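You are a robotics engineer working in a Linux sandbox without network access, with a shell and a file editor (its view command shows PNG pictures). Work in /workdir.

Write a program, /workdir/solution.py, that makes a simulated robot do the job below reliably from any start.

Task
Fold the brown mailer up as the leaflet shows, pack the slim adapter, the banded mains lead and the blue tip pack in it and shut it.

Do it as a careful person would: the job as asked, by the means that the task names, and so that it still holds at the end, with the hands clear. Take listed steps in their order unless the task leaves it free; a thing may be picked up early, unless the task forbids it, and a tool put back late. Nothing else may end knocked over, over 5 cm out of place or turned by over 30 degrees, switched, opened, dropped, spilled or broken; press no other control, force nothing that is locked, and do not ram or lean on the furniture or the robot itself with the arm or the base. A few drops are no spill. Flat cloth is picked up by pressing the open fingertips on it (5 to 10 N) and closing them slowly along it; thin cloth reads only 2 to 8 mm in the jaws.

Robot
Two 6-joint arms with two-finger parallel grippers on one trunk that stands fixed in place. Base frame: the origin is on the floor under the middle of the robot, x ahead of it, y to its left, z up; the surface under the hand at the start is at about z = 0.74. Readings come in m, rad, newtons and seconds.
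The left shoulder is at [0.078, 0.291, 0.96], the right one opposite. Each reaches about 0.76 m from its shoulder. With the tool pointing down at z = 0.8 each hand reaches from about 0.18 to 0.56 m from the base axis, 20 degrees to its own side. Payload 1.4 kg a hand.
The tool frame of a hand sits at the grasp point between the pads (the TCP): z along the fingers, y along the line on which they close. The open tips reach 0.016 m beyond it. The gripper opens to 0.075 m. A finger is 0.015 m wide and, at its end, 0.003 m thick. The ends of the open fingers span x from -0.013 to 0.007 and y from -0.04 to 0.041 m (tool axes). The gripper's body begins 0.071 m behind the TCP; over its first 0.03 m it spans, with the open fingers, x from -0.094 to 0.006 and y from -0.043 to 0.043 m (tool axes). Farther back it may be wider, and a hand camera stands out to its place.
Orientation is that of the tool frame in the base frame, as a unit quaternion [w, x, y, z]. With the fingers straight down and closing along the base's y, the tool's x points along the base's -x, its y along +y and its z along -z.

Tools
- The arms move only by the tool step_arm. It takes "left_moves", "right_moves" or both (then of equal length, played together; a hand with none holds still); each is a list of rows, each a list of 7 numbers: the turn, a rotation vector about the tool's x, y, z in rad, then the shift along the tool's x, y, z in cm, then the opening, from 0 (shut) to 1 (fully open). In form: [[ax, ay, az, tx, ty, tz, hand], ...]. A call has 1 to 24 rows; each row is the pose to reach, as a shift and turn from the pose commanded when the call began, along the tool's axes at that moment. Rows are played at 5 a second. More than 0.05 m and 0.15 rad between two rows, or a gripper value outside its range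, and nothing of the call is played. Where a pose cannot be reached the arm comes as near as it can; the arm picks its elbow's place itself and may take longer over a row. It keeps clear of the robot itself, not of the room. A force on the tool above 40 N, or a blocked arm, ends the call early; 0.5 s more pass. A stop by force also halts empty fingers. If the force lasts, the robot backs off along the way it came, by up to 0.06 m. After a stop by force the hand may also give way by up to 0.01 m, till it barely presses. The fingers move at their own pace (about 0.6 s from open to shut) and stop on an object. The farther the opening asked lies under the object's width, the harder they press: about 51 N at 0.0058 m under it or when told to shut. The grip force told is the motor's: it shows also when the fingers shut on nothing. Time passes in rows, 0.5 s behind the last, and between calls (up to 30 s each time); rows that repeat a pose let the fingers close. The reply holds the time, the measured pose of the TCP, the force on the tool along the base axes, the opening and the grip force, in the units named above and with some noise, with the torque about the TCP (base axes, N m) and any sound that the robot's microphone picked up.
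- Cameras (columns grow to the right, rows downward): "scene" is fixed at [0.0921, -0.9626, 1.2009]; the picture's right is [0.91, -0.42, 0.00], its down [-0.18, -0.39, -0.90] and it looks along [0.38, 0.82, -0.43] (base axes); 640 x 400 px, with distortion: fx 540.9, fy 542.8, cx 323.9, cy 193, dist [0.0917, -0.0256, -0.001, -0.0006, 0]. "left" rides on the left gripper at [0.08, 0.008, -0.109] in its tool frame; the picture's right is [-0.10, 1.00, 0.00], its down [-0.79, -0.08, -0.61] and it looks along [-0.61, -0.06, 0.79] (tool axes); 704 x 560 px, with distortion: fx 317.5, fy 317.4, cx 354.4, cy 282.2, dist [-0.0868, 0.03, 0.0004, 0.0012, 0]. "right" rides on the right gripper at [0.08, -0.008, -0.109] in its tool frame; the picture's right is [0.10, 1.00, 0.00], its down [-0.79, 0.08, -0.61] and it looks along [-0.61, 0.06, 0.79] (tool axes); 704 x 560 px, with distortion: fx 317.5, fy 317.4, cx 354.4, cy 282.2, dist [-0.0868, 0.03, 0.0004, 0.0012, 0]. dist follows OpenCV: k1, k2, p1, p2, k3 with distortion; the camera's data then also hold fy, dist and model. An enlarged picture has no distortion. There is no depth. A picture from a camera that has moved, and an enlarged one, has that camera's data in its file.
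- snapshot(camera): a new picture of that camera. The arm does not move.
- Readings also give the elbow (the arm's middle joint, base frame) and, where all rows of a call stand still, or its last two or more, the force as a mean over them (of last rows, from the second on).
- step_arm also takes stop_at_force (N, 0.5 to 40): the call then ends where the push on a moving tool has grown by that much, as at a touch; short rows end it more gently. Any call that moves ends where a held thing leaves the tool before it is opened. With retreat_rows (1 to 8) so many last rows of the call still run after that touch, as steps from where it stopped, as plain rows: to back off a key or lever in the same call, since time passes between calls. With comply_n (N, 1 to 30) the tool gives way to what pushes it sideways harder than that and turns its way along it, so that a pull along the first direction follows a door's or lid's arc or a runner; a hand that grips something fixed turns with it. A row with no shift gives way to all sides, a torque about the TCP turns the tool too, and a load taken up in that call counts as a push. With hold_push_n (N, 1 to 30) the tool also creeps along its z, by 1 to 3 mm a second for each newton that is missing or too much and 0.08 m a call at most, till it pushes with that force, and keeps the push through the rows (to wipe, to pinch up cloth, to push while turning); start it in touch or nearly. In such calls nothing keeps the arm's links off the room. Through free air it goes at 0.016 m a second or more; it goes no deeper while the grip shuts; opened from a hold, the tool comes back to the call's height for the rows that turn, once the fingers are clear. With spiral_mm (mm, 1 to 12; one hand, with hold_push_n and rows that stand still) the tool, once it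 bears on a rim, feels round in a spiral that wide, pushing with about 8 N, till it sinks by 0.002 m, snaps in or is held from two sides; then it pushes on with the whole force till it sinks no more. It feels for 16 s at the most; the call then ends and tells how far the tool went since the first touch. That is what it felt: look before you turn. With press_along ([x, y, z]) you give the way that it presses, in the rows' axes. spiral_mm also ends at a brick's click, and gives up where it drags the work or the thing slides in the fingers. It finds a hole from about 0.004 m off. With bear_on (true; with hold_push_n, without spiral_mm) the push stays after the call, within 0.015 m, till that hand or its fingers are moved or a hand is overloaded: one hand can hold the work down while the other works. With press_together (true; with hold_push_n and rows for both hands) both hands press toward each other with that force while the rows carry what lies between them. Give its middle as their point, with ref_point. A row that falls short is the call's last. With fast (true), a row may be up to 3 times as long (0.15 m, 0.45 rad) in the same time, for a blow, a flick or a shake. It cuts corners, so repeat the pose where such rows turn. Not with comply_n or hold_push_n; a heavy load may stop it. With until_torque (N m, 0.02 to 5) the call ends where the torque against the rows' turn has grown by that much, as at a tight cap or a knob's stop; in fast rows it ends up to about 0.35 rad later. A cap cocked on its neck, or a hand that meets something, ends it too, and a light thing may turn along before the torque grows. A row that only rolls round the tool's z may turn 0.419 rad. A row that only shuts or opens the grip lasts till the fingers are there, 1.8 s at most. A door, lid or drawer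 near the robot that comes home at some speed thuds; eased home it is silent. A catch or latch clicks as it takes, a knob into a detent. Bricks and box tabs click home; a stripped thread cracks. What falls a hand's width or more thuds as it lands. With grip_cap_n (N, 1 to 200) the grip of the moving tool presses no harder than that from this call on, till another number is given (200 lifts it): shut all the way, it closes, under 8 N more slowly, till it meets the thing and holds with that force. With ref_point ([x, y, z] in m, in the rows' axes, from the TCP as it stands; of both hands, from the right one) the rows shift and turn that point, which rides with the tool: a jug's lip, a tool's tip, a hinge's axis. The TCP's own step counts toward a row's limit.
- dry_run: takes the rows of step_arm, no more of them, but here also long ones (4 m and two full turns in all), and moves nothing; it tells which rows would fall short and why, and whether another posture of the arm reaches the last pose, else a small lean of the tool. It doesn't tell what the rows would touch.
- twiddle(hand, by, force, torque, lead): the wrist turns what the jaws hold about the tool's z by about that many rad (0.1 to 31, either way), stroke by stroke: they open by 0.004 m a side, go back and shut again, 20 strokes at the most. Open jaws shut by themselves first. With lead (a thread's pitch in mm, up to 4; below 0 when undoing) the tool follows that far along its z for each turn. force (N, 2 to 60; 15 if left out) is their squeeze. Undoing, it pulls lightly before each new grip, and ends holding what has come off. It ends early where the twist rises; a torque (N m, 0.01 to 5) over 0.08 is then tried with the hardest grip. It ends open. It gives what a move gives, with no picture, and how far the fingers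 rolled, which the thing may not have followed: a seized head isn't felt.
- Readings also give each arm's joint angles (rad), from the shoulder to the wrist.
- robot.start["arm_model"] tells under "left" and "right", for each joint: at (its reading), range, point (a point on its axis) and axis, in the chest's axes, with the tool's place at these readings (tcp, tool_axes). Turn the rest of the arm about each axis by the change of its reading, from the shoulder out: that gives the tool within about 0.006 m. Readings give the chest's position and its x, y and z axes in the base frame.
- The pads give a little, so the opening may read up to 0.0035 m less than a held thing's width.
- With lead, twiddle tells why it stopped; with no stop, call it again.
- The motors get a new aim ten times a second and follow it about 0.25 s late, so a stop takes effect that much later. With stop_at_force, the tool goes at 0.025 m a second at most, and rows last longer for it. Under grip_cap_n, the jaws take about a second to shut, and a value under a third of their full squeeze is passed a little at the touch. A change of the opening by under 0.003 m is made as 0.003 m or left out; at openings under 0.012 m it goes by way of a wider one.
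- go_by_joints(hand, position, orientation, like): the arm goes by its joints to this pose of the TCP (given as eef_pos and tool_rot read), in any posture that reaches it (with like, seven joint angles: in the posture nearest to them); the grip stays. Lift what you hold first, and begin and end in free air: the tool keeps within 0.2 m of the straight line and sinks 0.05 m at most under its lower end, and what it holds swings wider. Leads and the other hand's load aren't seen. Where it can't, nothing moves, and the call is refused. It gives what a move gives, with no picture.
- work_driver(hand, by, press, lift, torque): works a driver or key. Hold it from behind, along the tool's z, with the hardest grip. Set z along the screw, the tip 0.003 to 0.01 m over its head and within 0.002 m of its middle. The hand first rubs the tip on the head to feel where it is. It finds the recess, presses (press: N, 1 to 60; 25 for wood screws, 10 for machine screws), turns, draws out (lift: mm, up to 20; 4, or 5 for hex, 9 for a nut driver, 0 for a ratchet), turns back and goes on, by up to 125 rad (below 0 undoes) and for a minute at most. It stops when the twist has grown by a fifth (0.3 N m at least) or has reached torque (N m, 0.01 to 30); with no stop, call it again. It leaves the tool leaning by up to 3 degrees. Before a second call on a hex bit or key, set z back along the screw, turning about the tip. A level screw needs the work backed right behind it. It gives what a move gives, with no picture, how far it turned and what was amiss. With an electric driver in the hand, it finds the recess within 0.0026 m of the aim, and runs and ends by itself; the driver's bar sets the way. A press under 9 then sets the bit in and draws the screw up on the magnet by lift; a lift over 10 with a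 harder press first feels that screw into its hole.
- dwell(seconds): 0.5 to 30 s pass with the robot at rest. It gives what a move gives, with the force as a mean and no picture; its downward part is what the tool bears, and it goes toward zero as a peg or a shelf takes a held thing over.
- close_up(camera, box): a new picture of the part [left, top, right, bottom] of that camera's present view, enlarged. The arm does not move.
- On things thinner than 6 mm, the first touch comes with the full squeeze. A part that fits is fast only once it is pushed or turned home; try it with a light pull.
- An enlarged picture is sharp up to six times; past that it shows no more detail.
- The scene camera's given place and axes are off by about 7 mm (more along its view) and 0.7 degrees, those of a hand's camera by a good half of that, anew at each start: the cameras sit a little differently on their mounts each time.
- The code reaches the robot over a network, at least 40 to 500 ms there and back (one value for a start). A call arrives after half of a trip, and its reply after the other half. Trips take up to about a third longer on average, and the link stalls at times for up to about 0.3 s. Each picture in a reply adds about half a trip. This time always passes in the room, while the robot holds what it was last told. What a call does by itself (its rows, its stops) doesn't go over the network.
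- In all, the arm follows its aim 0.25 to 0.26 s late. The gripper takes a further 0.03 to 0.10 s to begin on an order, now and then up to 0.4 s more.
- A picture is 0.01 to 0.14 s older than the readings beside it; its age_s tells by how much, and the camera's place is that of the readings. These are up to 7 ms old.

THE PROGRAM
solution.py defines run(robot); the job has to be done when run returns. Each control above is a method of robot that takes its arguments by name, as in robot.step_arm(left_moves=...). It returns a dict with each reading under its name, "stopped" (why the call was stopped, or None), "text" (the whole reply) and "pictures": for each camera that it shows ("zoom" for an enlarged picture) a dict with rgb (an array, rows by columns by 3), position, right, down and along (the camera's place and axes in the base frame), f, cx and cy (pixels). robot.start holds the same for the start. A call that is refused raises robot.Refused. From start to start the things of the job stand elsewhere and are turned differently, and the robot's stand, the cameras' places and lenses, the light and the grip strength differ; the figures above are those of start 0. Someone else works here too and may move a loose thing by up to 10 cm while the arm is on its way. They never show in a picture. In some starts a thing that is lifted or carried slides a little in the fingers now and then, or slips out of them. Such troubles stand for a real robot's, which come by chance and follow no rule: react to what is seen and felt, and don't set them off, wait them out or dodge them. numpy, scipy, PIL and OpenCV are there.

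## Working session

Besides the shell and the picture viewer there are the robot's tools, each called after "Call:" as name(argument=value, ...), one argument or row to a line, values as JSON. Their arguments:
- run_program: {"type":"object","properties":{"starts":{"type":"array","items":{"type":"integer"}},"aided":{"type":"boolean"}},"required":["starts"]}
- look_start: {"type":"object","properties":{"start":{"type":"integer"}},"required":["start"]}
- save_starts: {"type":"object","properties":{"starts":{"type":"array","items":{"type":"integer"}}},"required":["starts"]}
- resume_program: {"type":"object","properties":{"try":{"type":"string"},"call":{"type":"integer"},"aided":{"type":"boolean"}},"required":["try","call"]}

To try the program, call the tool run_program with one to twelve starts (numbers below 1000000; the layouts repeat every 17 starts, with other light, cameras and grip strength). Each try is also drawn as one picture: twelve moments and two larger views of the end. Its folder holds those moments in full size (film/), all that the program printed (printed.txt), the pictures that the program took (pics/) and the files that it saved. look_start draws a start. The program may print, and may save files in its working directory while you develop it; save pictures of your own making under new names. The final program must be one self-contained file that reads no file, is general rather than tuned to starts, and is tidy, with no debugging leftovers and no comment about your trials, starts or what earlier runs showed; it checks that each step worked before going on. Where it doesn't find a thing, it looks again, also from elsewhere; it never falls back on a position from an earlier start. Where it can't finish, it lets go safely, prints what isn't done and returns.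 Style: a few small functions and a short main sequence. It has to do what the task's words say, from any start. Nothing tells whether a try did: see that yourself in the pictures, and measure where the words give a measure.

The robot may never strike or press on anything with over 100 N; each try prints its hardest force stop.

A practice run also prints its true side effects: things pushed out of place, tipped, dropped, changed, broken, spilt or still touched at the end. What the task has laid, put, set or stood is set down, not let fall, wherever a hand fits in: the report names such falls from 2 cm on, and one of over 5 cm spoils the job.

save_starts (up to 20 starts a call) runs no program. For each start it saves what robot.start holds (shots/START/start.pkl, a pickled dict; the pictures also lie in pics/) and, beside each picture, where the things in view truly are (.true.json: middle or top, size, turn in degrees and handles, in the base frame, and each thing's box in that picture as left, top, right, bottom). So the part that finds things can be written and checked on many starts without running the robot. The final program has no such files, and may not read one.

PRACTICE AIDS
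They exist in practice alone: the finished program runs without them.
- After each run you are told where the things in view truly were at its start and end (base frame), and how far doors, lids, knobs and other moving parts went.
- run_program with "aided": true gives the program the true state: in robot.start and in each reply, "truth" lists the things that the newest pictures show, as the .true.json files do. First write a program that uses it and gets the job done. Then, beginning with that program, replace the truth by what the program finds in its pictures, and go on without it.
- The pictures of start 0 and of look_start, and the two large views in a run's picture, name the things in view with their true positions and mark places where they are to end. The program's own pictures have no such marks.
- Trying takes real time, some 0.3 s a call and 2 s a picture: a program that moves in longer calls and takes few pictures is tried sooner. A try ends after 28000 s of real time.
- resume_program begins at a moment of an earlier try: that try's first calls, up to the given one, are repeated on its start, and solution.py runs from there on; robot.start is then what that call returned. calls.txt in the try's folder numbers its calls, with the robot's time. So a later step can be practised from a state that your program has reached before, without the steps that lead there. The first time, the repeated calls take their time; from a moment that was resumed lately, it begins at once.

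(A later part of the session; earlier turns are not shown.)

Call:
run_program(
  starts=[22,23,24,28,29,30,31,33],
  aided=true,
)

```text
start 22: the program ran to its end; ended at 886 s after 524 calls; force stops 0; side effects: none; picture: runs/117_start22/film.png
truly, at the start (base frame, m): brown mailer middle [0.426, -0.01, 0.741], turned -45.0 degrees; slim adapter middle [0.343, 0.263, 0.753], turned -17.0 degrees; brown mailer inside top [0.429, -0.007, 0.743], turned -45.0 degrees; banded mains lead middle [0.522, 0.371, 0.749], turned 173.0 degrees; blue tip pack middle [0.39, -0.286, 0.749], turned 1.0 degrees; brown mailer left front ear middle [0.266, 0.014, 0.741], turned to -0.0 degrees (shut 90.0, open 0.0); brown mailer front wall middle [0.356, -0.079, 0.741], turned to 0.0 degrees (shut 90.0, open 0.0); brown mailer left outer wall middle [0.329, 0.088, 0.741], turned to 0.0 degrees (shut 90.0, open 0.0); brown mailer left wall top middle [0.303, 0.115, 0.741], turned to 0.0 degrees (shut 90.0, open 0.0); brown mailer left inner wall middle [0.277, 0.141, 0.741], turned to 0.0 degrees (shut 90.0, open 0.0); brown mailer right front ear middle [0.447, -0.17, 0.741], turned to -0.0 degrees (shut 90.0, open 0.0); brown mailer left back ear middle [0.404, 0.15, 0.741], turned to 0.0 degrees (shut 90.0, open 0.0); brown mailer back wall middle [0.496, 0.059, 0.741], turned to -0.0 degrees (shut 90.0, open 0.0); brown mailer right outer wall middle [0.522, -0.108, 0.741], turned to 0.0 degrees (shut 90.0, open 0.0); brown mailer left lid wing middle [0.482, 0.211, 0.741], turned to 0.0 degrees (shut 90.0, open 0.0); brown mailer right wall top middle [0.549, -0.134, 0.741], turned to 0.0 degrees (shut 90.0, open 0.0)
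truly, at the end (base frame, m): brown mailer right wall top middle [0.394, -0.111, 0.81], turned to 81.2 degrees (shut 90.0, open 0.0); brown mailer left wall top middle [0.406, 0.089, 0.81], turned to 81.1 degrees (shut 90.0, open 0.0); brown mailer right front ear middle [0.358, -0.109, 0.775], turned to 89.6 degrees (shut 90.0, open 0.0); brown mailer right lid wing middle [0.395, -0.102, 0.782], turned to 92.1 degrees (shut 90.0, open 0.0); brown mailer right outer wall middle [0.394, -0.114, 0.776], turned to 89.7 degrees (shut 90.0, open 0.0); brown mailer right inner wall middle [0.394, -0.107, 0.777], turned to 98.1 degrees (shut 90.0, open 0.0); brown mailer left front ear middle [0.37, 0.091, 0.775], turned to 89.6 degrees (shut 90.0, open 0.0); brown mailer left outer wall middle [0.406, 0.092, 0.776], turned to 89.7 degrees (shut 90.0, open 0.0); brown mailer left lid wing middle [0.406, 0.08, 0.782], turned to 92.3 degrees (shut 90.0, open 0.0); brown mailer left inner wall middle [0.405, 0.085, 0.777], turned to 98.2 degrees (shut 90.0, open 0.0); brown mailer lid middle [0.4, -0.011, 0.807], turned to 91.4 degrees (shut 90.0, open 0.0); brown mailer front wall middle [0.335, -0.007, 0.775], turned to 89.3 degrees (shut 90.0, open 0.0); brown mailer tuck flap middle [0.339, -0.007, 0.774], turned to 88.2 degrees (shut 90.0, open 0.0); brown mailer back wall middle [0.463, -0.015, 0.776], turned to 90.7 degrees (shut 90.0, open 0.0); tape measure middle [0.495, 0.525, 0.773], turned -20.0 degrees; sticky notes middle [0.69, 0.39, 0.765], turned -104.0 degrees
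truly, parts that move: brown mailer left front ear turns from 90 (shut) to 0 (open) degrees: -0 at the start, -76.8 to 164.4 on the way, 89.6 at the end; brown mailer front wall turns from 90 (shut) to 0 (open) degrees: 0 at the start, 0 to 161 on the way, 89.3 at the end; brown mailer left outer wall turns from 90 (shut) to 0 (open) degrees: 0 at the start, -0.1 to 90.4 on the way, 89.7 at the end; brown mailer left wall top turns from 90 (shut) to 0 (open) degrees: 0 at the start, -0.6 to 99.3 on the way, 81.1 at the end; brown mailer left inner wall turns from 90 (shut) to 0 (open) degrees: 0 at the start, -0.4 to 108.5 on the way, 98.2 at the end; brown mailer right front ear turns from 90 (shut) to 0 (open) degrees: -0 at the start, -76.8 to 161.8 on the way, 89.6 at the end; brown mailer left back ear turns from 90 (shut) to 0 (open) degrees: 0 at the start, -0.1 to 172 on the way, 89.6 at the end; brown mailer back wall turns from 90 (shut) to 0 (open) degrees: -0 at the start, -0.1 to 91.1 on the way, 90.7 at the end
cal 0.5 | set adapter 28 180,0,15,0 ok off 4,-3,-179 tilt0 | set lead 43 180,-25,15,0 ok off -1,3,2 tilt0 | set pack 58 0,0,15,0 ok off -2,-1,0 tilt0 | drag -26,-20,-45 | cal 0.7 | drag -5,-7,-8 | cal 0.6
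station 385,0 at 390,-1,-90 gauge -9,6,1 [8, 10, 10]
2 riw16 | 3 rbe14 | 4 liw17 | 5 lbe10 | 5#1 lbe20 | 6 f10 | 7 f42 | 7#1 f86 rfe-36 lfe-36 | 8 f81 rfe88 | 9 f75 lfe86 | 10 f86 | 11 rbe91 | 12 lbe91 | 13 b90 | STOP 341 2 (right hand): the held thing left the tool; the comma | 346 click, click | STOP 347 3 (right hand): the held thing left the tool; the comma | 13 row90 rwt76 riw85 moved 3,1,-3 !riw99 | 14 b90 !riw100 | 392 click, click | 14 low90 lwt66 liw98 !riw99 | set adapter 417 180,-25,15,0 ok off -1,0,180 tilt0 | 15  !riw99 | set lead 436 180,-25,15,0 ok off -2,-5,4 tilt0 | 16  !riw99 | set pack 455 0,0,15,0 ok off 2,-1,1 tilt0 | 17  ERR 0,6,0 !riw99 | 18 rwg58 lwg58 !riw98 | 19  !riw98 | 20 t61 !riw98 | 21 l94 t101 !l90 !t90 !riw98 | 22 l88 !t88 !riw98
The mailer is folded, packed and shut.
t 886 calls 524 real 955

start 23: the program ran to its end; ended at 788 s after 470 calls; force stops 0; side effects: none; picture: runs/117_start23/film.png
truly, at the start (base frame, m): brown mailer middle [0.293, 0.021, 0.741], turned -98.0 degrees; slim adapter middle [0.328, 0.338, 0.753], turned -179.0 degrees; brown mailer inside top [0.297, 0.02, 0.743], turned -98.0 degrees; banded mains lead middle [0.469, 0.285, 0.749], turned -68.0 degrees; blue tip pack middle [0.294, -0.35, 0.749], turned -120.0 degrees; brown mailer left inner wall middle [0.323, 0.23, 0.741], turned to 0.0 degrees (shut 90.0, open 0.0); brown mailer left wall top middle [0.318, 0.194, 0.741], turned to 0.0 degrees (shut 90.0, open 0.0); brown mailer left outer wall middle [0.313, 0.157, 0.741], turned to 0.0 degrees (shut 90.0, open 0.0); brown mailer right outer wall middle [0.274, -0.115, 0.741], turned to 0.0 degrees (shut 90.0, open 0.0); brown mailer right front ear middle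 [0.18, -0.093, 0.741], turned to -0.0 degrees (shut 90.0, open 0.0); brown mailer left front ear middle [0.216, 0.162, 0.741], turned to -0.0 degrees (shut 90.0, open 0.0); brown mailer right wall top middle [0.269, -0.152, 0.741], turned to 0.0 degrees (shut 90.0, open 0.0); brown mailer front wall middle [0.197, 0.035, 0.741], turned to 0.0 degrees (shut 90.0, open 0.0); brown mailer left back ear middle [0.407, 0.135, 0.741], turned to 0.0 degrees (shut 90.0, open 0.0); brown mailer right back ear middle [0.371, -0.12, 0.741], turned to 0.0 degrees (shut 90.0, open 0.0); brown mailer back wall middle [0.391, 0.007, 0.741], turned to -0.0 degrees (shut 90.0, open 0.0)
truly, at the end (base frame, m): brown mailer right wall top middle [0.365, -0.059, 0.81], turned to 82.1 degrees (shut 90.0, open 0.0); brown mailer left wall top middle [0.377, 0.141, 0.81], turned to 83.7 degrees (shut 90.0, open 0.0); brown mailer left front ear middle [0.341, 0.143, 0.775], turned to 89.6 degrees (shut 90.0, open 0.0); brown mailer right front ear middle [0.33, -0.057, 0.775], turned to 89.6 degrees (shut 90.0, open 0.0); brown mailer right outer wall middle [0.365, -0.063, 0.776], turned to 89.6 degrees (shut 90.0, open 0.0); brown mailer right lid wing middle [0.366, -0.05, 0.782], turned to 93.5 degrees (shut 90.0, open 0.0); brown mailer right inner wall middle [0.365, -0.056, 0.777], turned to 97.2 degrees (shut 90.0, open 0.0); brown mailer left lid wing middle [0.377, 0.131, 0.782], turned to 93.4 degrees (shut 90.0, open 0.0); brown mailer left outer wall middle [0.377, 0.144, 0.776], turned to 89.6 degrees (shut 90.0, open 0.0); brown mailer left inner wall middle [0.377, 0.137, 0.777], turned to 95.6 degrees (shut 90.0, open 0.0); brown mailer lid middle [0.371, 0.041, 0.807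], turned to 91.1 degrees (shut 90.0, open 0.0); brown mailer front wall middle [0.307, 0.044, 0.775], turned to 89.3 degrees (shut 90.0, open 0.0); brown mailer tuck flap middle [0.31, 0.044, 0.774], turned to 88.6 degrees (shut 90.0, open 0.0); brown mailer back wall middle [0.434, 0.037, 0.776], turned to 91.0 degrees (shut 90.0, open 0.0); tape measure middle [0.395, 0.525, 0.773], turned -20.0 degrees; sticky notes middle [0.59, 0.39, 0.765], turned -104.0 degrees
truly, parts that move: brown mailer left inner wall turns from 90 (shut) to 0 (open) degrees: 0 at the start, 0 to 99.2 on the way, 95.6 at the end; brown mailer left wall top turns from 90 (shut) to 0 (open) degrees: 0 at the start, -0.8 to 99.2 on the way, 83.7 at the end; brown mailer left outer wall turns from 90 (shut) to 0 (open) degrees: 0 at the start, -0.1 to 90.4 on the way, 89.6 at the end; brown mailer right outer wall turns from 90 (shut) to 0 (open) degrees: 0 at the start, -0.1 to 90.4 on the way, 89.6 at the end; brown mailer right front ear turns from 90 (shut) to 0 (open) degrees: -0 at the start, -76.8 to 162 on the way, 89.6 at the end; brown mailer left front ear turns from 90 (shut) to 0 (open) degrees: -0 at the start, -76.8 to 161.5 on the way, 89.6 at the end; brown mailer right wall top turns from 90 (shut) to 0 (open) degrees: 0 at the start, -1.3 to 99.3 on the way, 82.1 at the end; brown mailer front wall turns from 90 (shut) to 0 (open) degrees: 0 at the start, 0 to 161 on the way, 89.3 at the end
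cal 0.4 | set adapter 28 0,0,15,0 ok off -3,2,179 tilt0 | set lead 43 180,-25,15,0 ok off 5,1,-177 tilt0 | drag -30,76,8 | cal 0.7
station 372,40 at 371,42,-93 gauge 0,0,0 [8, 10]
2 riw14 | 3 rbe14 | 4 liw16 | 5 lbe16 | 6 f12 | 7 f42 | 7#1 f86 rfe-37 lfe-36 | 8 f81 rfe84 | 9 f76 lfe86 | 10 f86 | 11 rbe91 | 12 lbe94 | 13 b90 | 295 click, click | 13 row90 rwt74 riw85 !riw98 | 14 b90 !riw99 | 335 click, click | 14 low89 lwt68 liw100 moved 1,6,0 !riw98 | set adapter 363 0,-25,15,0 ok off 5,0,179 tilt0 | 15  !riw98 | set lead 382 180,-25,15,0 ok off 0,-1,178 tilt0 | 16  !riw98 | set pack 401 0,0,15,0 ok off 0,1,180 tilt0 | 17  !riw98 | 18 rwg56 lwg58 !riw97 | 19  !riw97 | 20 t54 !t63 !riw97 | 21 l96 t102 !l84 !t95 !riw97 | 22 l90 !t89 !riw97
The mailer is folded, packed and shut.
t 787 calls 470 real 887

start 24: the program ran to its end; ended at 808 s after 474 calls; force stops 0; side effects: none; picture: runs/117_start24/film.png
truly, at the start (base frame, m): brown mailer middle [0.348, -0.08, 0.741], turned -88.0 degrees; slim adapter middle [0.368, 0.275, 0.753], turned -109.0 degrees; brown mailer inside top [0.352, -0.08, 0.743], turned -88.0 degrees; banded mains lead middle [0.486, 0.251, 0.749], turned 69.0 degrees; blue tip pack middle [0.344, -0.424, 0.749], turned -116.0 degrees; brown mailer right outer wall middle [0.352, -0.217, 0.741], turned to 0.0 degrees (shut 90.0, open 0.0); brown mailer right wall top middle [0.353, -0.254, 0.741], turned to 0.0 degrees (shut 90.0, open 0.0); brown mailer right back ear middle [0.449, -0.205, 0.741], turned to 0.0 degrees (shut 90.0, open 0.0); brown mailer right front ear middle [0.255, -0.212, 0.741], turned to -0.0 degrees (shut 90.0, open 0.0); brown mailer back wall middle [0.446, -0.076, 0.741], turned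 to -0.0 degrees (shut 90.0, open 0.0); brown mailer right inner wall middle [0.355, -0.291, 0.741], turned to 0.0 degrees (shut 90.0, open 0.0); brown mailer front wall middle [0.25, -0.083, 0.741], turned to 0.0 degrees (shut 90.0, open 0.0); brown mailer left front ear middle [0.247, 0.046, 0.741], turned to -0.0 degrees (shut 90.0, open 0.0); brown mailer left wall top middle [0.342, 0.095, 0.741], turned to 0.0 degrees (shut 90.0, open 0.0); brown mailer left outer wall middle [0.343, 0.058, 0.741], turned to 0.0 degrees (shut 90.0, open 0.0); brown mailer left inner wall middle [0.341, 0.132, 0.741], turned to 0.0 degrees (shut 90.0, open 0.0)
truly, at the end (base frame, m): brown mailer right wall top middle [0.385, -0.116, 0.81], turned to 81.5 degrees (shut 90.0, open 0.0); brown mailer left wall top middle [0.382, 0.084, 0.81], turned to 81.7 degrees (shut 90.0, open 0.0); brown mailer right front ear middle [0.349, -0.117, 0.775], turned to 89.6 degrees (shut 90.0, open 0.0); brown mailer right lid wing middle [0.386, -0.107, 0.782], turned to 92.4 degrees (shut 90.0, open 0.0); brown mailer right outer wall middle [0.385, -0.119, 0.776], turned to 89.7 degrees (shut 90.0, open 0.0); brown mailer right inner wall middle [0.385, -0.112, 0.777], turned to 97.8 degrees (shut 90.0, open 0.0); brown mailer left front ear middle [0.346, 0.084, 0.775], turned to 89.6 degrees (shut 90.0, open 0.0); brown mailer left outer wall middle [0.382, 0.088, 0.776], turned to 89.7 degrees (shut 90.0, open 0.0); brown mailer left lid wing middle [0.383, 0.075, 0.782], turned to 93.3 degrees (shut 90.0, open 0.0); brown mailer left inner wall middle [0.382, 0.08, 0.777], turned to 97.7 degrees (shut 90.0, open 0.0); brown mailer lid middle [0.384, -0.016, 0.807], turned to 91.5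 degrees (shut 90.0, open 0.0); brown mailer front wall middle [0.319, -0.017, 0.775], turned to 89.3 degrees (shut 90.0, open 0.0); brown mailer tuck flap middle [0.322, -0.017, 0.774], turned to 88.1 degrees (shut 90.0, open 0.0); brown mailer back wall middle [0.447, -0.015, 0.776], turned to 90.6 degrees (shut 90.0, open 0.0); sticky notes middle [0.59, 0.34, 0.765], turned -104.0 degrees; tape measure middle [0.395, 0.475, 0.773], turned -20.0 degrees
truly, parts that move: brown mailer right outer wall turns from 90 (shut) to 0 (open) degrees: 0 at the start, -0.1 to 90.4 on the way, 89.7 at the end; brown mailer right wall top turns from 90 (shut) to 0 (open) degrees: 0 at the start, -0.5 to 99.5 on the way, 81.5 at the end; brown mailer right back ear turns from 90 (shut) to 0 (open) degrees: 0 at the start, 0 to 172 on the way, 89.6 at the end; brown mailer right front ear turns from 90 (shut) to 0 (open) degrees: -0 at the start, -77 to 161.6 on the way, 89.6 at the end; brown mailer back wall turns from 90 (shut) to 0 (open) degrees: -0 at the start, -0.1 to 91.1 on the way, 90.6 at the end; brown mailer right inner wall turns from 90 (shut) to 0 (open) degrees: 0 at the start, 0 to 106.5 on the way, 97.8 at the end; brown mailer front wall turns from 90 (shut) to 0 (open) degrees: 0 at the start, 0 to 161 on the way, 89.3 at the end; brown mailer left front ear turns from 90 (shut) to 0 (open) degrees: -0 at the start, -77 to 161.8 on the way, 89.6 at the end
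cal 0.4 | set adapter 28 0,-25,15,0 ok off -4,0,-179 tilt0 | set lead 43 0,-25,15,0 ok off -3,-5,-2 tilt0 | drag -79,41,-2 | cal 0.7
station 385,0 at 386,-10,-88 gauge 0,1,0 [8, 10]
2 riw15 | 3 rbe10 | 4 liw14 | 5 lbe12 | 6 f10 | 7 f43 | 7#1 f87 rfe-37 lfe-38 | 8 f82 rfe86 | 9 f74 lfe86 | 10 f87 | 11 rbe92 | 12 lbe92 | 13 b88 | STOP 292 2 (right hand): the held thing left the tool; the comma | 297 click, click | 13 row90 rwt72 riw94 moved 1,1,-3 !riw99 | 14 b90 | 341 click, click | 14 low90 lwt72 liw90 !liw98 | set adapter 367 0,-25,15,0 ok off 1,-1,-180 tilt0 | 15  !liw98 | set lead 386 0,-25,15,0 ok off -2,1,-1 tilt0 | 16  !liw98 | set pack 405 0,0,15,0 ok off 1,-2,-180 tilt0 | 17  !liw98 | 18 rwg59 lwg56 !liw98 | 19  !liw98 | 20 t56 !liw98 | 21 l92 t101 !t89 !liw98 | 22 l92 !t88 !liw98
The mailer is folded, packed and shut.
t 807 calls 474 real 906

start 28: the program ran to its end; ended at 1108 s after 521 calls; force stops 0; side effects: none; picture: runs/117_start28/film.png
truly, at the start (base frame, m): brown mailer middle [0.439, -0.039, 0.741], turned -54.0 degrees; slim adapter middle [0.465, 0.253, 0.753], turned -102.0 degrees; brown mailer inside top [0.442, -0.036, 0.743], turned -54.0 degrees; banded mains lead middle [0.601, 0.313, 0.749], turned -100.0 degrees; blue tip pack middle [0.418, -0.324, 0.749], turned -166.0 degrees; brown mailer front wall middle [0.359, -0.096, 0.741], turned to 0.0 degrees (shut 90.0, open 0.0); tape measure middle [0.495, 0.475, 0.773], turned -20.0 degrees; brown mailer left front ear middle [0.285, 0.009, 0.741], turned to -0.0 degrees (shut 90.0, open 0.0); brown mailer right front ear middle [0.436, -0.2, 0.741], turned to -0.0 degrees (shut 90.0, open 0.0); brown mailer left outer wall middle [0.358,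 0.073, 0.741], turned to 0.0 degrees (shut 90.0, open 0.0); fifteen volt lead middle [0.375, 0.745, 0.743]; brown mailer right outer wall middle [0.519, -0.15, 0.741], turned to 0.0 degrees (shut 90.0, open 0.0); brown mailer left wall top middle [0.336, 0.103, 0.741], turned to 0.0 degrees (shut 90.0, open 0.0); brown mailer right wall top middle [0.541, -0.18, 0.741], turned to 0.0 degrees (shut 90.0, open 0.0); brown mailer back wall middle [0.518, 0.019, 0.741], turned to -0.0 degrees (shut 90.0, open 0.0); brown mailer left inner wall middle [0.314, 0.133, 0.741], turned to 0.0 degrees (shut 90.0, open 0.0)
truly, at the end (base frame, m): brown mailer right wall top middle [0.394, -0.109, 0.81], turned to 81.5 degrees (shut 90.0, open 0.0); brown mailer left wall top middle [0.396, 0.092, 0.81], turned to 81.3 degrees (shut 90.0, open 0.0); brown mailer right front ear middle [0.359, -0.108, 0.775], turned to 89.6 degrees (shut 90.0, open 0.0); brown mailer right outer wall middle [0.394, -0.112, 0.776], turned to 89.7 degrees (shut 90.0, open 0.0); brown mailer right lid wing middle [0.395, -0.098, 0.782], turned to 94.7 degrees (shut 90.0, open 0.0); brown mailer right inner wall middle [0.394, -0.105, 0.777], turned to 97.8 degrees (shut 90.0, open 0.0); brown mailer left front ear middle [0.36, 0.092, 0.775], turned to 89.6 degrees (shut 90.0, open 0.0); brown mailer left outer wall middle [0.396, 0.095, 0.776], turned to 89.7 degrees (shut 90.0, open 0.0); brown mailer left lid wing middle [0.397, 0.082, 0.782], turned to 94.7 degrees (shut 90.0, open 0.0); brown mailer left inner wall middle [0.396, 0.088, 0.777], turned to 98.0 degrees (shut 90.0, open 0.0); brown mailer lid middle [0.396, -0.008, 0.807], turned to 91.5 degrees (shut 90.0, open 0.0); brown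 mailer front wall middle [0.331, -0.008, 0.775], turned to 89.3 degrees (shut 90.0, open 0.0); brown mailer tuck flap middle [0.334, -0.008, 0.774], turned to 88.1 degrees (shut 90.0, open 0.0); brown mailer back wall middle [0.459, -0.009, 0.776], turned to 90.6 degrees (shut 90.0, open 0.0); tape measure middle [0.495, 0.475, 0.773], turned -20.0 degrees; sticky notes middle [0.69, 0.34, 0.765], turned -104.0 degrees
truly, parts that move: brown mailer front wall turns from 90 (shut) to 0 (open) degrees: 0 at the start, 0 to 160.9 on the way, 89.3 at the end; brown mailer left front ear turns from 90 (shut) to 0 (open) degrees: -0 at the start, -76.6 to 162.4 on the way, 89.6 at the end; brown mailer right front ear turns from 90 (shut) to 0 (open) degrees: -0 at the start, -76.6 to 159.5 on the way, 89.6 at the end; brown mailer left outer wall turns from 90 (shut) to 0 (open) degrees: 0 at the start, -0.1 to 90.4 on the way, 89.7 at the end; brown mailer right outer wall turns from 90 (shut) to 0 (open) degrees: 0 at the start, -0.1 to 90.4 on the way, 89.7 at the end; brown mailer left wall top turns from 90 (shut) to 0 (open) degrees: 0 at the start, -1.4 to 98.4 on the way, 81.3 at the end; brown mailer right wall top turns from 90 (shut) to 0 (open) degrees: 0 at the start, -1.1 to 98.6 on the way, 81.5 at the end; brown mailer back wall turns from 90 (shut) to 0 (open) degrees: -0 at the start, -0.3 to 91.1 on the way, 90.6 at the end
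cal 0.4 | set adapter 28 0,-25,15,0 ok off 2,-1,-179 tilt0 | set lead 43 0,-25,15,8 ok off -1,-1,-178 tilt0 | close_in failed pack 50 416,-323,14>488,-293,16 | set pack 65 0,0,15,0 ok off -2,-3,180 tilt0 | drag -59,-20,-36 | cal 0.7 | drag -9,-13,-7 | cal 0.6
station 385,0 at 391,-2,-87 gauge -3,3,0 [8, 10, 10]
2 riw14 | 3 rbe15 | 4 liw16 | 5 lbe12 | 6 f13 | 7 f40 | 7#1 f89 rfe-38 lfe-37 | 8 f81 rfe88 | 9 f76 lfe90 | 10 f90 | 11 rbe94 | 12 lbe93 | 13 b90 | 340 click, click
  SHORT 13.fold_side:r 346 left hand out of reach, : row 1 (row 1: the arm can't take that pose from this posture; short by 0.0 m and 0.052 rad)
fold_side: an arm fell short
13 row90 rwt81 riw83 moved 0,-3,-2 !riw99 | 14 b90 !riw100 | 389 click, click | 14 low90 lwt66 liw96 !riw98 | set adapter 413 0,-25,15,0 ok off 5,1,180 tilt0 | 15  !riw98 | set lead 432 0,-25,15,0 ok off 7,4,-179 tilt0 | 16  !riw98 | set pack 452 0,0,15,0 ok off 0,-1,-178 tilt0 | 17  !riw98 | 18 rwg61 lwg60 !riw98 | 19  !riw98 | 20 t60 !riw98 | 21 l97 t100 !l90 !t90 !riw98 | 22 l90 !t88 !riw98
The mailer is folded, packed and shut.
t 1106 calls 521 real 1122

start 29: the program ran to its end; ended at 925 s after 554 calls; force stops 1, the hardest at 40 N; side effects: none; picture: runs/117_start29/film.png
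truly, at the start (base frame, m): brown mailer middle [0.41, -0.018, 0.741], turned -91.0 degrees; slim adapter middle [0.405, 0.388, 0.753], turned -8.0 degrees; brown mailer inside top [0.414, -0.018, 0.743], turned -91.0 degrees; banded mains lead middle [0.444, 0.283, 0.749], turned -155.0 degrees; blue tip pack middle [0.465, -0.458, 0.749], turned 119.0 degrees; brown mailer right front ear middle [0.312, -0.146, 0.741], turned to -0.0 degrees (shut 90.0, open 0.0); brown mailer front wall middle [0.313, -0.017, 0.741], turned to 0.0 degrees (shut 90.0, open 0.0); brown mailer right outer wall middle [0.409, -0.156, 0.741], turned to 0.0 degrees (shut 90.0, open 0.0); brown mailer right wall top middle [0.408, -0.193, 0.741], turned to 0.0 degrees (shut 90.0, open 0.0); brown mailer right inner wall middle [0.408, -0.23, 0.741], turned to 0.0 degrees (shut 90.0, open 0.0); brown mailer left front ear middle [0.315, 0.111, 0.741], turned to -0.0 degrees (shut 90.0, open 0.0); brown mailer right back ear middle [0.506, -0.148, 0.741], turned to 0.0 degrees (shut 90.0, open 0.0); brown mailer back wall middle [0.509, -0.02, 0.741], turned to -0.0 degrees (shut 90.0, open 0.0); brown mailer left wall top middle [0.412, 0.156, 0.741], turned to 0.0 degrees (shut 90.0, open 0.0); brown mailer left inner wall middle [0.413, 0.193, 0.741], turned to 0.0 degrees (shut 90.0, open 0.0); brown mailer left outer wall middle [0.412, 0.119, 0.741], turned to 0.0 degrees (shut 90.0, open 0.0)
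truly, at the end (base frame, m): brown mailer left wall top middle [0.37, 0.086, 0.81], turned to 81.6 degrees (shut 90.0, open 0.0); brown mailer right wall top middle [0.391, -0.113, 0.81], turned to 82.0 degrees (shut 90.0, open 0.0); brown mailer right front ear middle [0.355, -0.117, 0.775], turned to 89.6 degrees (shut 90.0, open 0.0); brown mailer left outer wall middle [0.37, 0.09, 0.776], turned to 89.7 degrees (shut 90.0, open 0.0); brown mailer right lid wing middle [0.39, -0.104, 0.782], turned to 92.9 degrees (shut 90.0, open 0.0); brown mailer left lid wing middle [0.372, 0.077, 0.782], turned to 93.5 degrees (shut 90.0, open 0.0); brown mailer right outer wall middle [0.391, -0.116, 0.776], turned to 89.6 degrees (shut 90.0, open 0.0); brown mailer left front ear middle [0.335, 0.083, 0.775], turned to 89.6 degrees (shut 90.0, open 0.0); brown mailer left inner wall middle [0.371, 0.082, 0.777], turned to 97.7 degrees (shut 90.0, open 0.0); brown mailer right inner wall middle [0.39, -0.109, 0.777], turned to 97.3 degrees (shut 90.0, open 0.0); brown mailer lid middle [0.381, -0.013, 0.807], turned to 91.3 degrees (shut 90.0, open 0.0); brown mailer front wall middle [0.317, -0.02, 0.775], turned to 89.3 degrees (shut 90.0, open 0.0); brown mailer tuck flap middle [0.32, -0.02, 0.774], turned to 88.4 degrees (shut 90.0, open 0.0); brown mailer back wall middle [0.444, -0.007, 0.776], turned to 90.9 degrees (shut 90.0, open 0.0); tape measure middle [0.445, 0.525, 0.773], turned -20.0 degrees; sticky notes middle [0.64, 0.39, 0.765], turned -104.0 degrees
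truly, parts that move: brown mailer right front ear turns from 90 (shut) to 0 (open) degrees: -0 at the start, -77.7 to 166.8 on the way, 89.6 at the end; brown mailer front wall turns from 90 (shut) to 0 (open) degrees: 0 at the start, 0 to 161.2 on the way, 89.3 at the end; brown mailer right outer wall turns from 90 (shut) to 0 (open) degrees: 0 at the start, -0.1 to 90.4 on the way, 89.6 at the end; brown mailer right wall top turns from 90 (shut) to 0 (open) degrees: 0 at the start, -1.6 to 97.2 on the way, 82 at the end; brown mailer right inner wall turns from 90 (shut) to 0 (open) degrees: 0 at the start, 0 to 110.1 on the way, 97.3 at the end; brown mailer left front ear turns from 90 (shut) to 0 (open) degrees: -0 at the start, -77.7 to 161.9 on the way, 89.6 at the end; brown mailer right back ear turns from 90 (shut) to 0 (open) degrees: 0 at the start, 0 to 172 on the way, 89.6 at the end; brown mailer back wall turns from 90 (shut) to 0 (open) degrees: -0 at the start, -0.1 to 92.1 on the way, 90.9 at the end
cal 0.4 | set adapter 28 180,-25,15,0 ok off 5,-3,-177 tilt0 | set lead 43 0,-25,15,0 ok off 1,-5,179 tilt0 | drag -11,-32,-1 | cal 0.7
station 385,0 at 392,-1,-89 gauge 6,8,1 [8, 10]
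2 riw15 | 3 rbe13 | 4 liw15 | 5 lbe11 | 6 f9 | 7 f40 | 7#1 f86 rfe-38 lfe-36 | 8 f81 rfe87 | 9 f73 lfe86 | 10 f87 | 11 rbe92 | 12 lbe92 | 13 b90 | STOP 268 4 (right hand): the force on the tool passed its limit 
fold_side: stopped in row 4 (right hand): the force on the tool passed its limit at 40 N (the readings are from after the stop); the commanded pose is now the measured one
13 f70 b-8 row2 rwt-8 riw35 moved -2,38,0 ERR -1,38,0 !f82 !b37 !riw14 | 13#1 f80 moved 6,-24,7 ERR -1,11,0 !f88 !b18 !riw14
fold_side: a place is out of the right hand's reach
13#1 b-2 row2 rwt2 riw25 ERR 0,10,0 !f88 !b18 !riw14 | 13#2  ERR -1,6,0 !f88 !b12 !riw14 | 13#2 f86 b80 moved -2,-14,-3 !riw14
fold_side: the back wall is not upright
13#2 b-3 row8 rwt7 riw7 ERR -2,11,-1 !b25 !row0 !riw14 | 13#3 f86 b90 moved 1,-11,-1 | 371 click, click | 13#3 row90 rwt70 riw98 | 14 b90 | 414 click, click | 14 low90 lwt80 liw80 !liw98 | set adapter 439 180,-25,15,0 ok off -5,-2,-179 tilt0 | 15  !liw98 | set lead 459 0,-25,15,0 ok off 3,7,-176 tilt0 | 16  !liw98 | close_in failed pack 470 481,-450,121>540,-394,124 | set pack 485 180,0,15,0 ok off 1,0,1 tilt0 | 17#1  !liw98 | 18 rwg58 lwg54 !liw98 | 19  !liw98 | 20 t54 !liw98 | 21 l96 t92 ERR 0,-2,0 !l88 !liw98 | 22 l92 !t88 !liw98
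The mailer is folded, packed and shut.
t 925 calls 554 real 1017

start 30: the program ran to its end; ended at 848 s after 498 calls; force stops 0; side effects: none; picture: runs/117_start30/film.png
truly, at the start (base frame, m): brown mailer middle [0.297, -0.024, 0.741], turned -91.0 degrees; slim adapter middle [0.301, 0.319, 0.753], turned 126.0 degrees; brown mailer inside top [0.301, -0.024, 0.743], turned -91.0 degrees; banded mains lead middle [0.508, 0.231, 0.749], turned 143.0 degrees; blue tip pack middle [0.233, -0.379, 0.749], turned -117.0 degrees; brown mailer right outer wall middle [0.295, -0.162, 0.741], turned to 0.0 degrees (shut 90.0, open 0.0); brown mailer right wall top middle [0.295, -0.199, 0.741], turned to 0.0 degrees (shut 90.0, open 0.0); brown mailer left wall top middle [0.299, 0.151, 0.741], turned to 0.0 degrees (shut 90.0, open 0.0); brown mailer left back ear middle [0.395, 0.104, 0.741], turned to 0.0 degrees (shut 90.0, open 0.0); brown mailer left inner wall middle [0.299, 0.187, 0.741], turned to 0.0 degrees (shut 90.0, open 0.0); brown mailer left outer wall middle [0.298, 0.113, 0.741], turned to 0.0 degrees (shut 90.0, open 0.0); brown mailer right back ear middle [0.392, -0.154, 0.741], turned to 0.0 degrees (shut 90.0, open 0.0); brown mailer right inner wall middle [0.295, -0.236, 0.741], turned to 0.0 degrees (shut 90.0, open 0.0); brown mailer right front ear middle [0.199, -0.152, 0.741], turned to -0.0 degrees (shut 90.0, open 0.0); brown mailer back wall middle [0.395, -0.025, 0.741], turned to -0.0 degrees (shut 90.0, open 0.0); brown mailer left lid wing middle [0.493, 0.091, 0.741], turned to 0.0 degrees (shut 90.0, open 0.0)
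truly, at the end (base frame, m): brown mailer right wall top middle [0.363, -0.037, 0.81], turned to 81.1 degrees (shut 90.0, open 0.0); brown mailer left wall top middle [0.375, 0.163, 0.81], turned to 82.0 degrees (shut 90.0, open 0.0); brown mailer right lid wing middle [0.364, -0.028, 0.782], turned to 92.2 degrees (shut 90.0, open 0.0); brown mailer right front ear middle [0.327, -0.035, 0.775], turned to 89.6 degrees (shut 90.0, open 0.0); brown mailer right outer wall middle [0.362, -0.04, 0.776], turned to 89.7 degrees (shut 90.0, open 0.0); brown mailer right inner wall middle [0.363, -0.033, 0.777], turned to 98.2 degrees (shut 90.0, open 0.0); brown mailer left front ear middle [0.339, 0.165, 0.775], turned to 89.6 degrees (shut 90.0, open 0.0); brown mailer left outer wall middle [0.375, 0.166, 0.776], turned to 89.6 degrees (shut 90.0, open 0.0); brown mailer left lid wing middle [0.375, 0.153, 0.782], turned to 93.3 degrees (shut 90.0, open 0.0); brown mailer left inner wall middle [0.374, 0.159, 0.777], turned to 97.3 degrees (shut 90.0, open 0.0); brown mailer lid middle [0.369, 0.063, 0.807], turned to 91.1 degrees (shut 90.0, open 0.0); brown mailer front wall middle [0.304, 0.067, 0.775], turned to 89.3 degrees (shut 90.0, open 0.0); brown mailer tuck flap middle [0.307, 0.067, 0.774], turned to 88.5 degrees (shut 90.0, open 0.0); brown mailer back wall middle [0.432, 0.059, 0.776], turned to 91.0 degrees (shut 90.0, open 0.0); tape measure middle [0.395, 0.525, 0.773], turned -20.0 degrees; sticky notes middle [0.59, 0.39, 0.765], turned -104.0 degrees
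truly, parts that move: brown mailer right outer wall turns from 90 (shut) to 0 (open) degrees: 0 at the start, -0.1 to 90.4 on the way, 89.7 at the end; brown mailer right wall top turns from 90 (shut) to 0 (open) degrees: 0 at the start, -0.6 to 98.8 on the way, 81.1 at the end; brown mailer left wall top turns from 90 (shut) to 0 (open) degrees: 0 at the start, -1.1 to 99.2 on the way, 82 at the end; brown mailer left back ear turns from 90 (shut) to 0 (open) degrees: 0 at the start, -0.1 to 172 on the way, 89.6 at the end; brown mailer left inner wall turns from 90 (shut) to 0 (open) degrees: 0 at the start, 0 to 102.1 on the way, 97.3 at the end; brown mailer left outer wall turns from 90 (shut) to 0 (open) degrees: 0 at the start, -0.1 to 90.4 on the way, 89.6 at the end; brown mailer right back ear turns from 90 (shut) to 0 (open) degrees: 0 at the start, -0.1 to 172 on the way, 89.6 at the end; brown mailer right inner wall turns from 90 (shut) to 0 (open) degrees: 0 at the start, 0 to 112.7 on the way, 98.2 at the end
cal 0.5 | set adapter 28 180,0,15,0 ok off 2,2,0 tilt0 | set lead 43 180,-25,15,0 ok off -1,2,4 tilt0 | set pack 58 270,0,-15,0 ok off 1,0,-179 tilt0 | drag -106,73,1 | cal 0.8
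station 365,80 at 363,69,-89 gauge -6,0,0 [8, 10]
2 f8 riw16 !f0 | 3 f2 rbe6 | 3#1 rbe18 | 4 liw18 | 5 lbe12 | 6 f12 | 7 f44 | 7#1 f85 rfe-35 lfe-36 | 8 f81 rfe86 | 9 f75 lfe86 | 10 f85 | 11 rbe92 | 12 lbe92 | 13 b90 moved 0,-2,-3 | STOP 316 2 (right hand): the held thing left the tool; the comma | 321 click, click | 13 row90 rwt64 riw98 moved 0,0,-3 | 14 b91 | 364 click, click | 14 low89 lwt68 liw96 | set adapter 391 180,-25,15,0 ok off -2,0,0 tilt0 | 15  | set lead 410 180,-25,15,0 ok off -1,0,-2 tilt0 | 16  | set pack 429 180,0,15,0 ok off 1,0,180 tilt0 | 17  ERR 0,5,0 | 18 rwg60 lwg56 | 19  | 20 t61 | 21 l96 t100 !l90 !t90 | 22 l90 !t88
The mailer is folded, packed and shut.
t 847 calls 498 real 903

start 31: the program ran to its end; ended at 931 s after 495 calls; force stops 1, the hardest at 40 N; side effects: none; picture: runs/117_start31/film.png
truly, at the start (base frame, m): brown mailer middle [0.412, 0.002, 0.741], turned -98.0 degrees; slim adapter middle [0.333, 0.317, 0.753], turned -158.0 degrees; brown mailer inside top [0.416, 0.001, 0.743], turned -98.0 degrees; banded mains lead middle [0.585, 0.225, 0.749], turned 165.0 degrees; blue tip pack middle [0.345, -0.379, 0.749], turned 79.0 degrees; brown mailer right front ear middle [0.299, -0.113, 0.741], turned to -0.0 degrees (shut 90.0, open 0.0); brown mailer front wall middle [0.315, 0.015, 0.741], turned to 0.0 degrees (shut 90.0, open 0.0); brown mailer right outer wall middle [0.394, -0.135, 0.741], turned to 0.0 degrees (shut 90.0, open 0.0); brown mailer left front ear middle [0.333, 0.142, 0.741], turned to -0.0 degrees (shut 90.0, open 0.0); brown mailer right wall top middle [0.389, -0.172, 0.741], turned to 0.0 degrees (shut 90.0, open 0.0); brown mailer right inner wall middle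 [0.384, -0.208, 0.741], turned to 0.0 degrees (shut 90.0, open 0.0); brown mailer left outer wall middle [0.43, 0.138, 0.741], turned to 0.0 degrees (shut 90.0, open 0.0); brown mailer left wall top middle [0.436, 0.175, 0.741], turned to 0.0 degrees (shut 90.0, open 0.0); brown mailer left inner wall middle [0.44, 0.211, 0.741], turned to 0.0 degrees (shut 90.0, open 0.0); brown mailer right back ear middle [0.491, -0.139, 0.741], turned to 0.0 degrees (shut 90.0, open 0.0); brown mailer back wall middle [0.509, -0.012, 0.741], turned to -0.0 degrees (shut 90.0, open 0.0)
truly, at the end (base frame, m): brown mailer left wall top middle [0.383, 0.131, 0.81], turned to 81.3 degrees (shut 90.0, open 0.0); brown mailer right wall top middle [0.388, -0.069, 0.81], turned to 81.5 degrees (shut 90.0, open 0.0); brown mailer right front ear middle [0.352, -0.07, 0.775], turned to 89.6 degrees (shut 90.0, open 0.0); brown mailer left front ear middle [0.347, 0.131, 0.775], turned to 89.6 degrees (shut 90.0, open 0.0); brown mailer left outer wall middle [0.383, 0.135, 0.776], turned to 89.7 degrees (shut 90.0, open 0.0); brown mailer left lid wing middle [0.384, 0.122, 0.782], turned to 93.6 degrees (shut 90.0, open 0.0); brown mailer left inner wall middle [0.383, 0.128, 0.777], turned to 98.1 degrees (shut 90.0, open 0.0); brown mailer right outer wall middle [0.388, -0.072, 0.776], turned to 89.7 degrees (shut 90.0, open 0.0); brown mailer right lid wing middle [0.388, -0.059, 0.782], turned to 93.9 degrees (shut 90.0, open 0.0); brown mailer right inner wall middle [0.387, -0.065, 0.777], turned to 97.8 degrees (shut 90.0, open 0.0); brown mailer lid middle [0.386, 0.031, 0.807], turned to 91.4 degrees (shut 90.0, open 0.0); brown mailer front wall middle [0.321, 0.03,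 0.775], turned to 89.3 degrees (shut 90.0, open 0.0); brown mailer tuck flap middle [0.324, 0.03, 0.774], turned to 88.2 degrees (shut 90.0, open 0.0); brown mailer back wall middle [0.449, 0.033, 0.776], turned to 90.7 degrees (shut 90.0, open 0.0); sticky notes middle [0.59, 0.39, 0.765], turned -104.0 degrees; sticky notes middle [0.59, 0.39, 0.755], turned -94.0 degrees
truly, parts that move: brown mailer right front ear turns from 90 (shut) to 0 (open) degrees: -0 at the start, -76.5 to 160.8 on the way, 89.6 at the end; brown mailer front wall turns from 90 (shut) to 0 (open) degrees: 0 at the start, 0 to 160.9 on the way, 89.3 at the end; brown mailer right outer wall turns from 90 (shut) to 0 (open) degrees: 0 at the start, -0.1 to 90.4 on the way, 89.7 at the end; brown mailer left front ear turns from 90 (shut) to 0 (open) degrees: -0 at the start, -76.5 to 165.3 on the way, 89.6 at the end; brown mailer right wall top turns from 90 (shut) to 0 (open) degrees: 0 at the start, -1.1 to 99.6 on the way, 81.5 at the end; brown mailer right inner wall turns from 90 (shut) to 0 (open) degrees: 0 at the start, 0 to 110.1 on the way, 97.8 at the end; brown mailer left outer wall turns from 90 (shut) to 0 (open) degrees: 0 at the start, -0.1 to 90.4 on the way, 89.7 at the end; brown mailer left wall top turns from 90 (shut) to 0 (open) degrees: 0 at the start, -1.2 to 99.4 on the way, 81.3 at the end
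cal 0.5 | set adapter 28 0,0,15,0 ok off -7,-3,180 tilt0 | set lead 43 180,-25,15,0 ok off 4,2,1 tilt0 | drag -34,-39,8 | cal 0.8
station 372,40 at 378,47,-90 gauge -10,12,1 [8, 10]
2 riw16 | 3 rbe8 | 3#1 rbe16 | 4 liw14 | 5 lbe11 | STOP 124 4 (right hand): the force on the tool passed its limit 
prise_front: stopped in row 4 (right hand): the force on the tool passed its limit at 40 N (the readings are from after the stop); the commanded pose is now the measured one
6 f2 | 6#1 f11 | 7 f44 | 7#1 f88 rfe-37 lfe-36 | 8 f81 rfe86 | 9 f74 lfe88 | 10 f88 | 11 rbe94 | 12 lbe92 | 13 b89 | 319 click, click | 13 row90 rwt80 riw81 !riw99 | 14 b91 !riw100 | 361 click, click | 14 low90 lwt70 liw97 !riw98 | set adapter 387 0,-25,15,0 ok off 3,-4,178 tilt0 | 15  !riw98 | set lead 406 180,-25,15,0 ok off -1,0,-3 tilt0 | 16  !riw98 | set pack 426 180,0,15,0 ok off 2,1,0 tilt0 | 17  !riw98 | 18 rwg60 lwg56 moved 4,0,3 !riw98 | 19  !riw98 | 20 t57 !t68 !riw98 | 21 l90 t106 !t89 !riw98 | 22 l89 !t88 !riw98
The mailer is folded, packed and shut.
t 930 calls 495 real 954

start 33: the program ran to its end; ended at 820 s after 499 calls; force stops 0; side effects: none; picture: runs/117_start33/film.png
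truly, at the start (base frame, m): brown mailer middle [0.239, 0.024, 0.741], turned -89.0 degrees; slim adapter middle [0.406, 0.391, 0.753], turned 133.0 degrees; brown mailer inside top [0.243, 0.024, 0.743], turned -89.0 degrees; banded mains lead middle [0.566, 0.18, 0.749], turned -178.0 degrees; blue tip pack middle [0.362, -0.246, 0.749], turned 77.0 degrees; brown mailer left back ear middle [0.333, 0.155, 0.741], turned to 0.0 degrees (shut 90.0, open 0.0); brown mailer left inner wall middle [0.235, 0.236, 0.741], turned to 0.0 degrees (shut 90.0, open 0.0); brown mailer left wall top middle [0.235, 0.199, 0.741], turned to 0.0 degrees (shut 90.0, open 0.0); brown mailer left outer wall middle [0.236, 0.162, 0.741], turned to 0.0 degrees (shut 90.0, open 0.0); brown mailer left lid wing middle [0.432, 0.146, 0.741], turned to 0.0 degrees (shut 90.0, open 0.0); brown mailer right outer wall middle [0.242, -0.113, 0.741], turned to 0.0 degrees (shut 90.0, open 0.0); brown mailer right back ear middle [0.339, -0.103, 0.741], turned to 0.0 degrees (shut 90.0, open 0.0); brown mailer right wall top middle [0.243, -0.151, 0.741], turned to 0.0 degrees (shut 90.0, open 0.0); brown mailer back wall middle [0.337, 0.026, 0.741], turned to -0.0 degrees (shut 90.0, open 0.0); brown mailer right inner wall middle [0.244, -0.187, 0.741], turned to 0.0 degrees (shut 90.0, open 0.0); brown mailer right front ear middle [0.145, -0.107, 0.741], turned to -0.0 degrees (shut 90.0, open 0.0)
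truly, at the end (base frame, m): brown mailer right wall top middle [0.37, -0.081, 0.81], turned to 81.7 degrees (shut 90.0, open 0.0); brown mailer left wall top middle [0.385, 0.119, 0.81], turned to 82.3 degrees (shut 90.0, open 0.0); brown mailer right outer wall middle [0.37, -0.084, 0.776], turned to 89.7 degrees (shut 90.0, open 0.0); brown mailer right lid wing middle [0.372, -0.072, 0.782], turned to 93.0 degrees (shut 90.0, open 0.0); brown mailer right front ear middle [0.335, -0.078, 0.775], turned to 89.6 degrees (shut 90.0, open 0.0); brown mailer right inner wall middle [0.37, -0.077, 0.777], turned to 97.7 degrees (shut 90.0, open 0.0); brown mailer left front ear middle [0.349, 0.121, 0.775], turned to 89.6 degrees (shut 90.0, open 0.0); brown mailer left outer wall middle [0.385, 0.122, 0.776], turned to 89.6 degrees (shut 90.0, open 0.0); brown mailer left lid wing middle [0.385, 0.109, 0.782], turned to 93.3 degrees (shut 90.0, open 0.0); brown mailer left inner wall middle [0.385, 0.115, 0.777], turned to 97.0 degrees (shut 90.0, open 0.0); brown mailer lid middle [0.378, 0.019, 0.807], turned to 91.5 degrees (shut 90.0, open 0.0); brown mailer front wall middle [0.313, 0.024, 0.775], turned to 89.3 degrees (shut 90.0, open 0.0); brown mailer tuck flap middle [0.317, 0.023, 0.774], turned to 88.1 degrees (shut 90.0, open 0.0); brown mailer back wall middle [0.441, 0.014, 0.776], turned to 90.6 degrees (shut 90.0, open 0.0); leaflet middle [0.634, -0.388, 0.873], turned -92.0 degrees; sticky notes middle [0.59, 0.44, 0.765], turned -104.0 degrees
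truly, parts that move: brown mailer left back ear turns from 90 (shut) to 0 (open) degrees: 0 at the start, -0.1 to 172 on the way, 89.6 at the end; brown mailer left inner wall turns from 90 (shut) to 0 (open) degrees: 0 at the start, 0 to 101.6 on the way, 97 at the end; brown mailer left wall top turns from 90 (shut) to 0 (open) degrees: 0 at the start, -1.4 to 99.3 on the way, 82.3 at the end; brown mailer left outer wall turns from 90 (shut) to 0 (open) degrees: 0 at the start, -0.1 to 90.4 on the way, 89.6 at the end; brown mailer left lid wing turns from 90 (shut) to 0 (open) degrees: 0 at the start, 0 to 172 on the way, 93.3 at the end; brown mailer right outer wall turns from 90 (shut) to 0 (open) degrees: 0 at the start, -0.1 to 90.4 on the way, 89.7 at the end; brown mailer right back ear turns from 90 (shut) to 0 (open) degrees: 0 at the start, -0.1 to 172 on the way, 89.6 at the end; brown mailer right wall top turns from 90 (shut) to 0 (open) degrees: 0 at the start, -1.2 to 99.1 on the way, 81.7 at the end
cal 0.4 | set adapter 28 180,-25,15,0 ok off 4,1,0 tilt0 | STOP 40 4 (left hand): the held thing left the tool; the comman | set lead 44 0,-25,15,0 ok off 0,-5,-179 tilt0 | set pack 60 0,0,15,0 ok off -3,0,0 tilt0 | drag 7,146,-1 | cal 0.8
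station 380,20 at 374,19,-91 gauge -4,-2,-1 [8, 10]
2 riw16 | 3 rbe8 | 3#1 rbe18 | 4 liw16 | 5 lbe16 | 6 f10 | 7 f44 | 7#1 f86 rfe-36 lfe-36 | 8 f82 rfe86 | 9 f74 lfe86 | 10 f86 | 11 rbe90 | 12 lbe90 | 13 b90 | 324 click, click | 13 row90 rwt66 riw96 moved -1,3,-3 | 14 b90 | 366 click, click | 14 low90 lwt66 liw98 | set adapter 391 180,-25,15,0 ok off -4,0,-1 tilt0 | 15  | set lead 410 0,-25,15,0 ok off 0,6,-177 tilt0 | 16  | set pack 430 0,0,15,0 ok off -2,-1,1 tilt0 | 17  | 18 rwg56 lwg58 | 19  | 20 t58 | 21 l91 t102 !t89 | 22 l91 !t88
The mailer is folded, packed and shut.
t 820 calls 499 real 875
```

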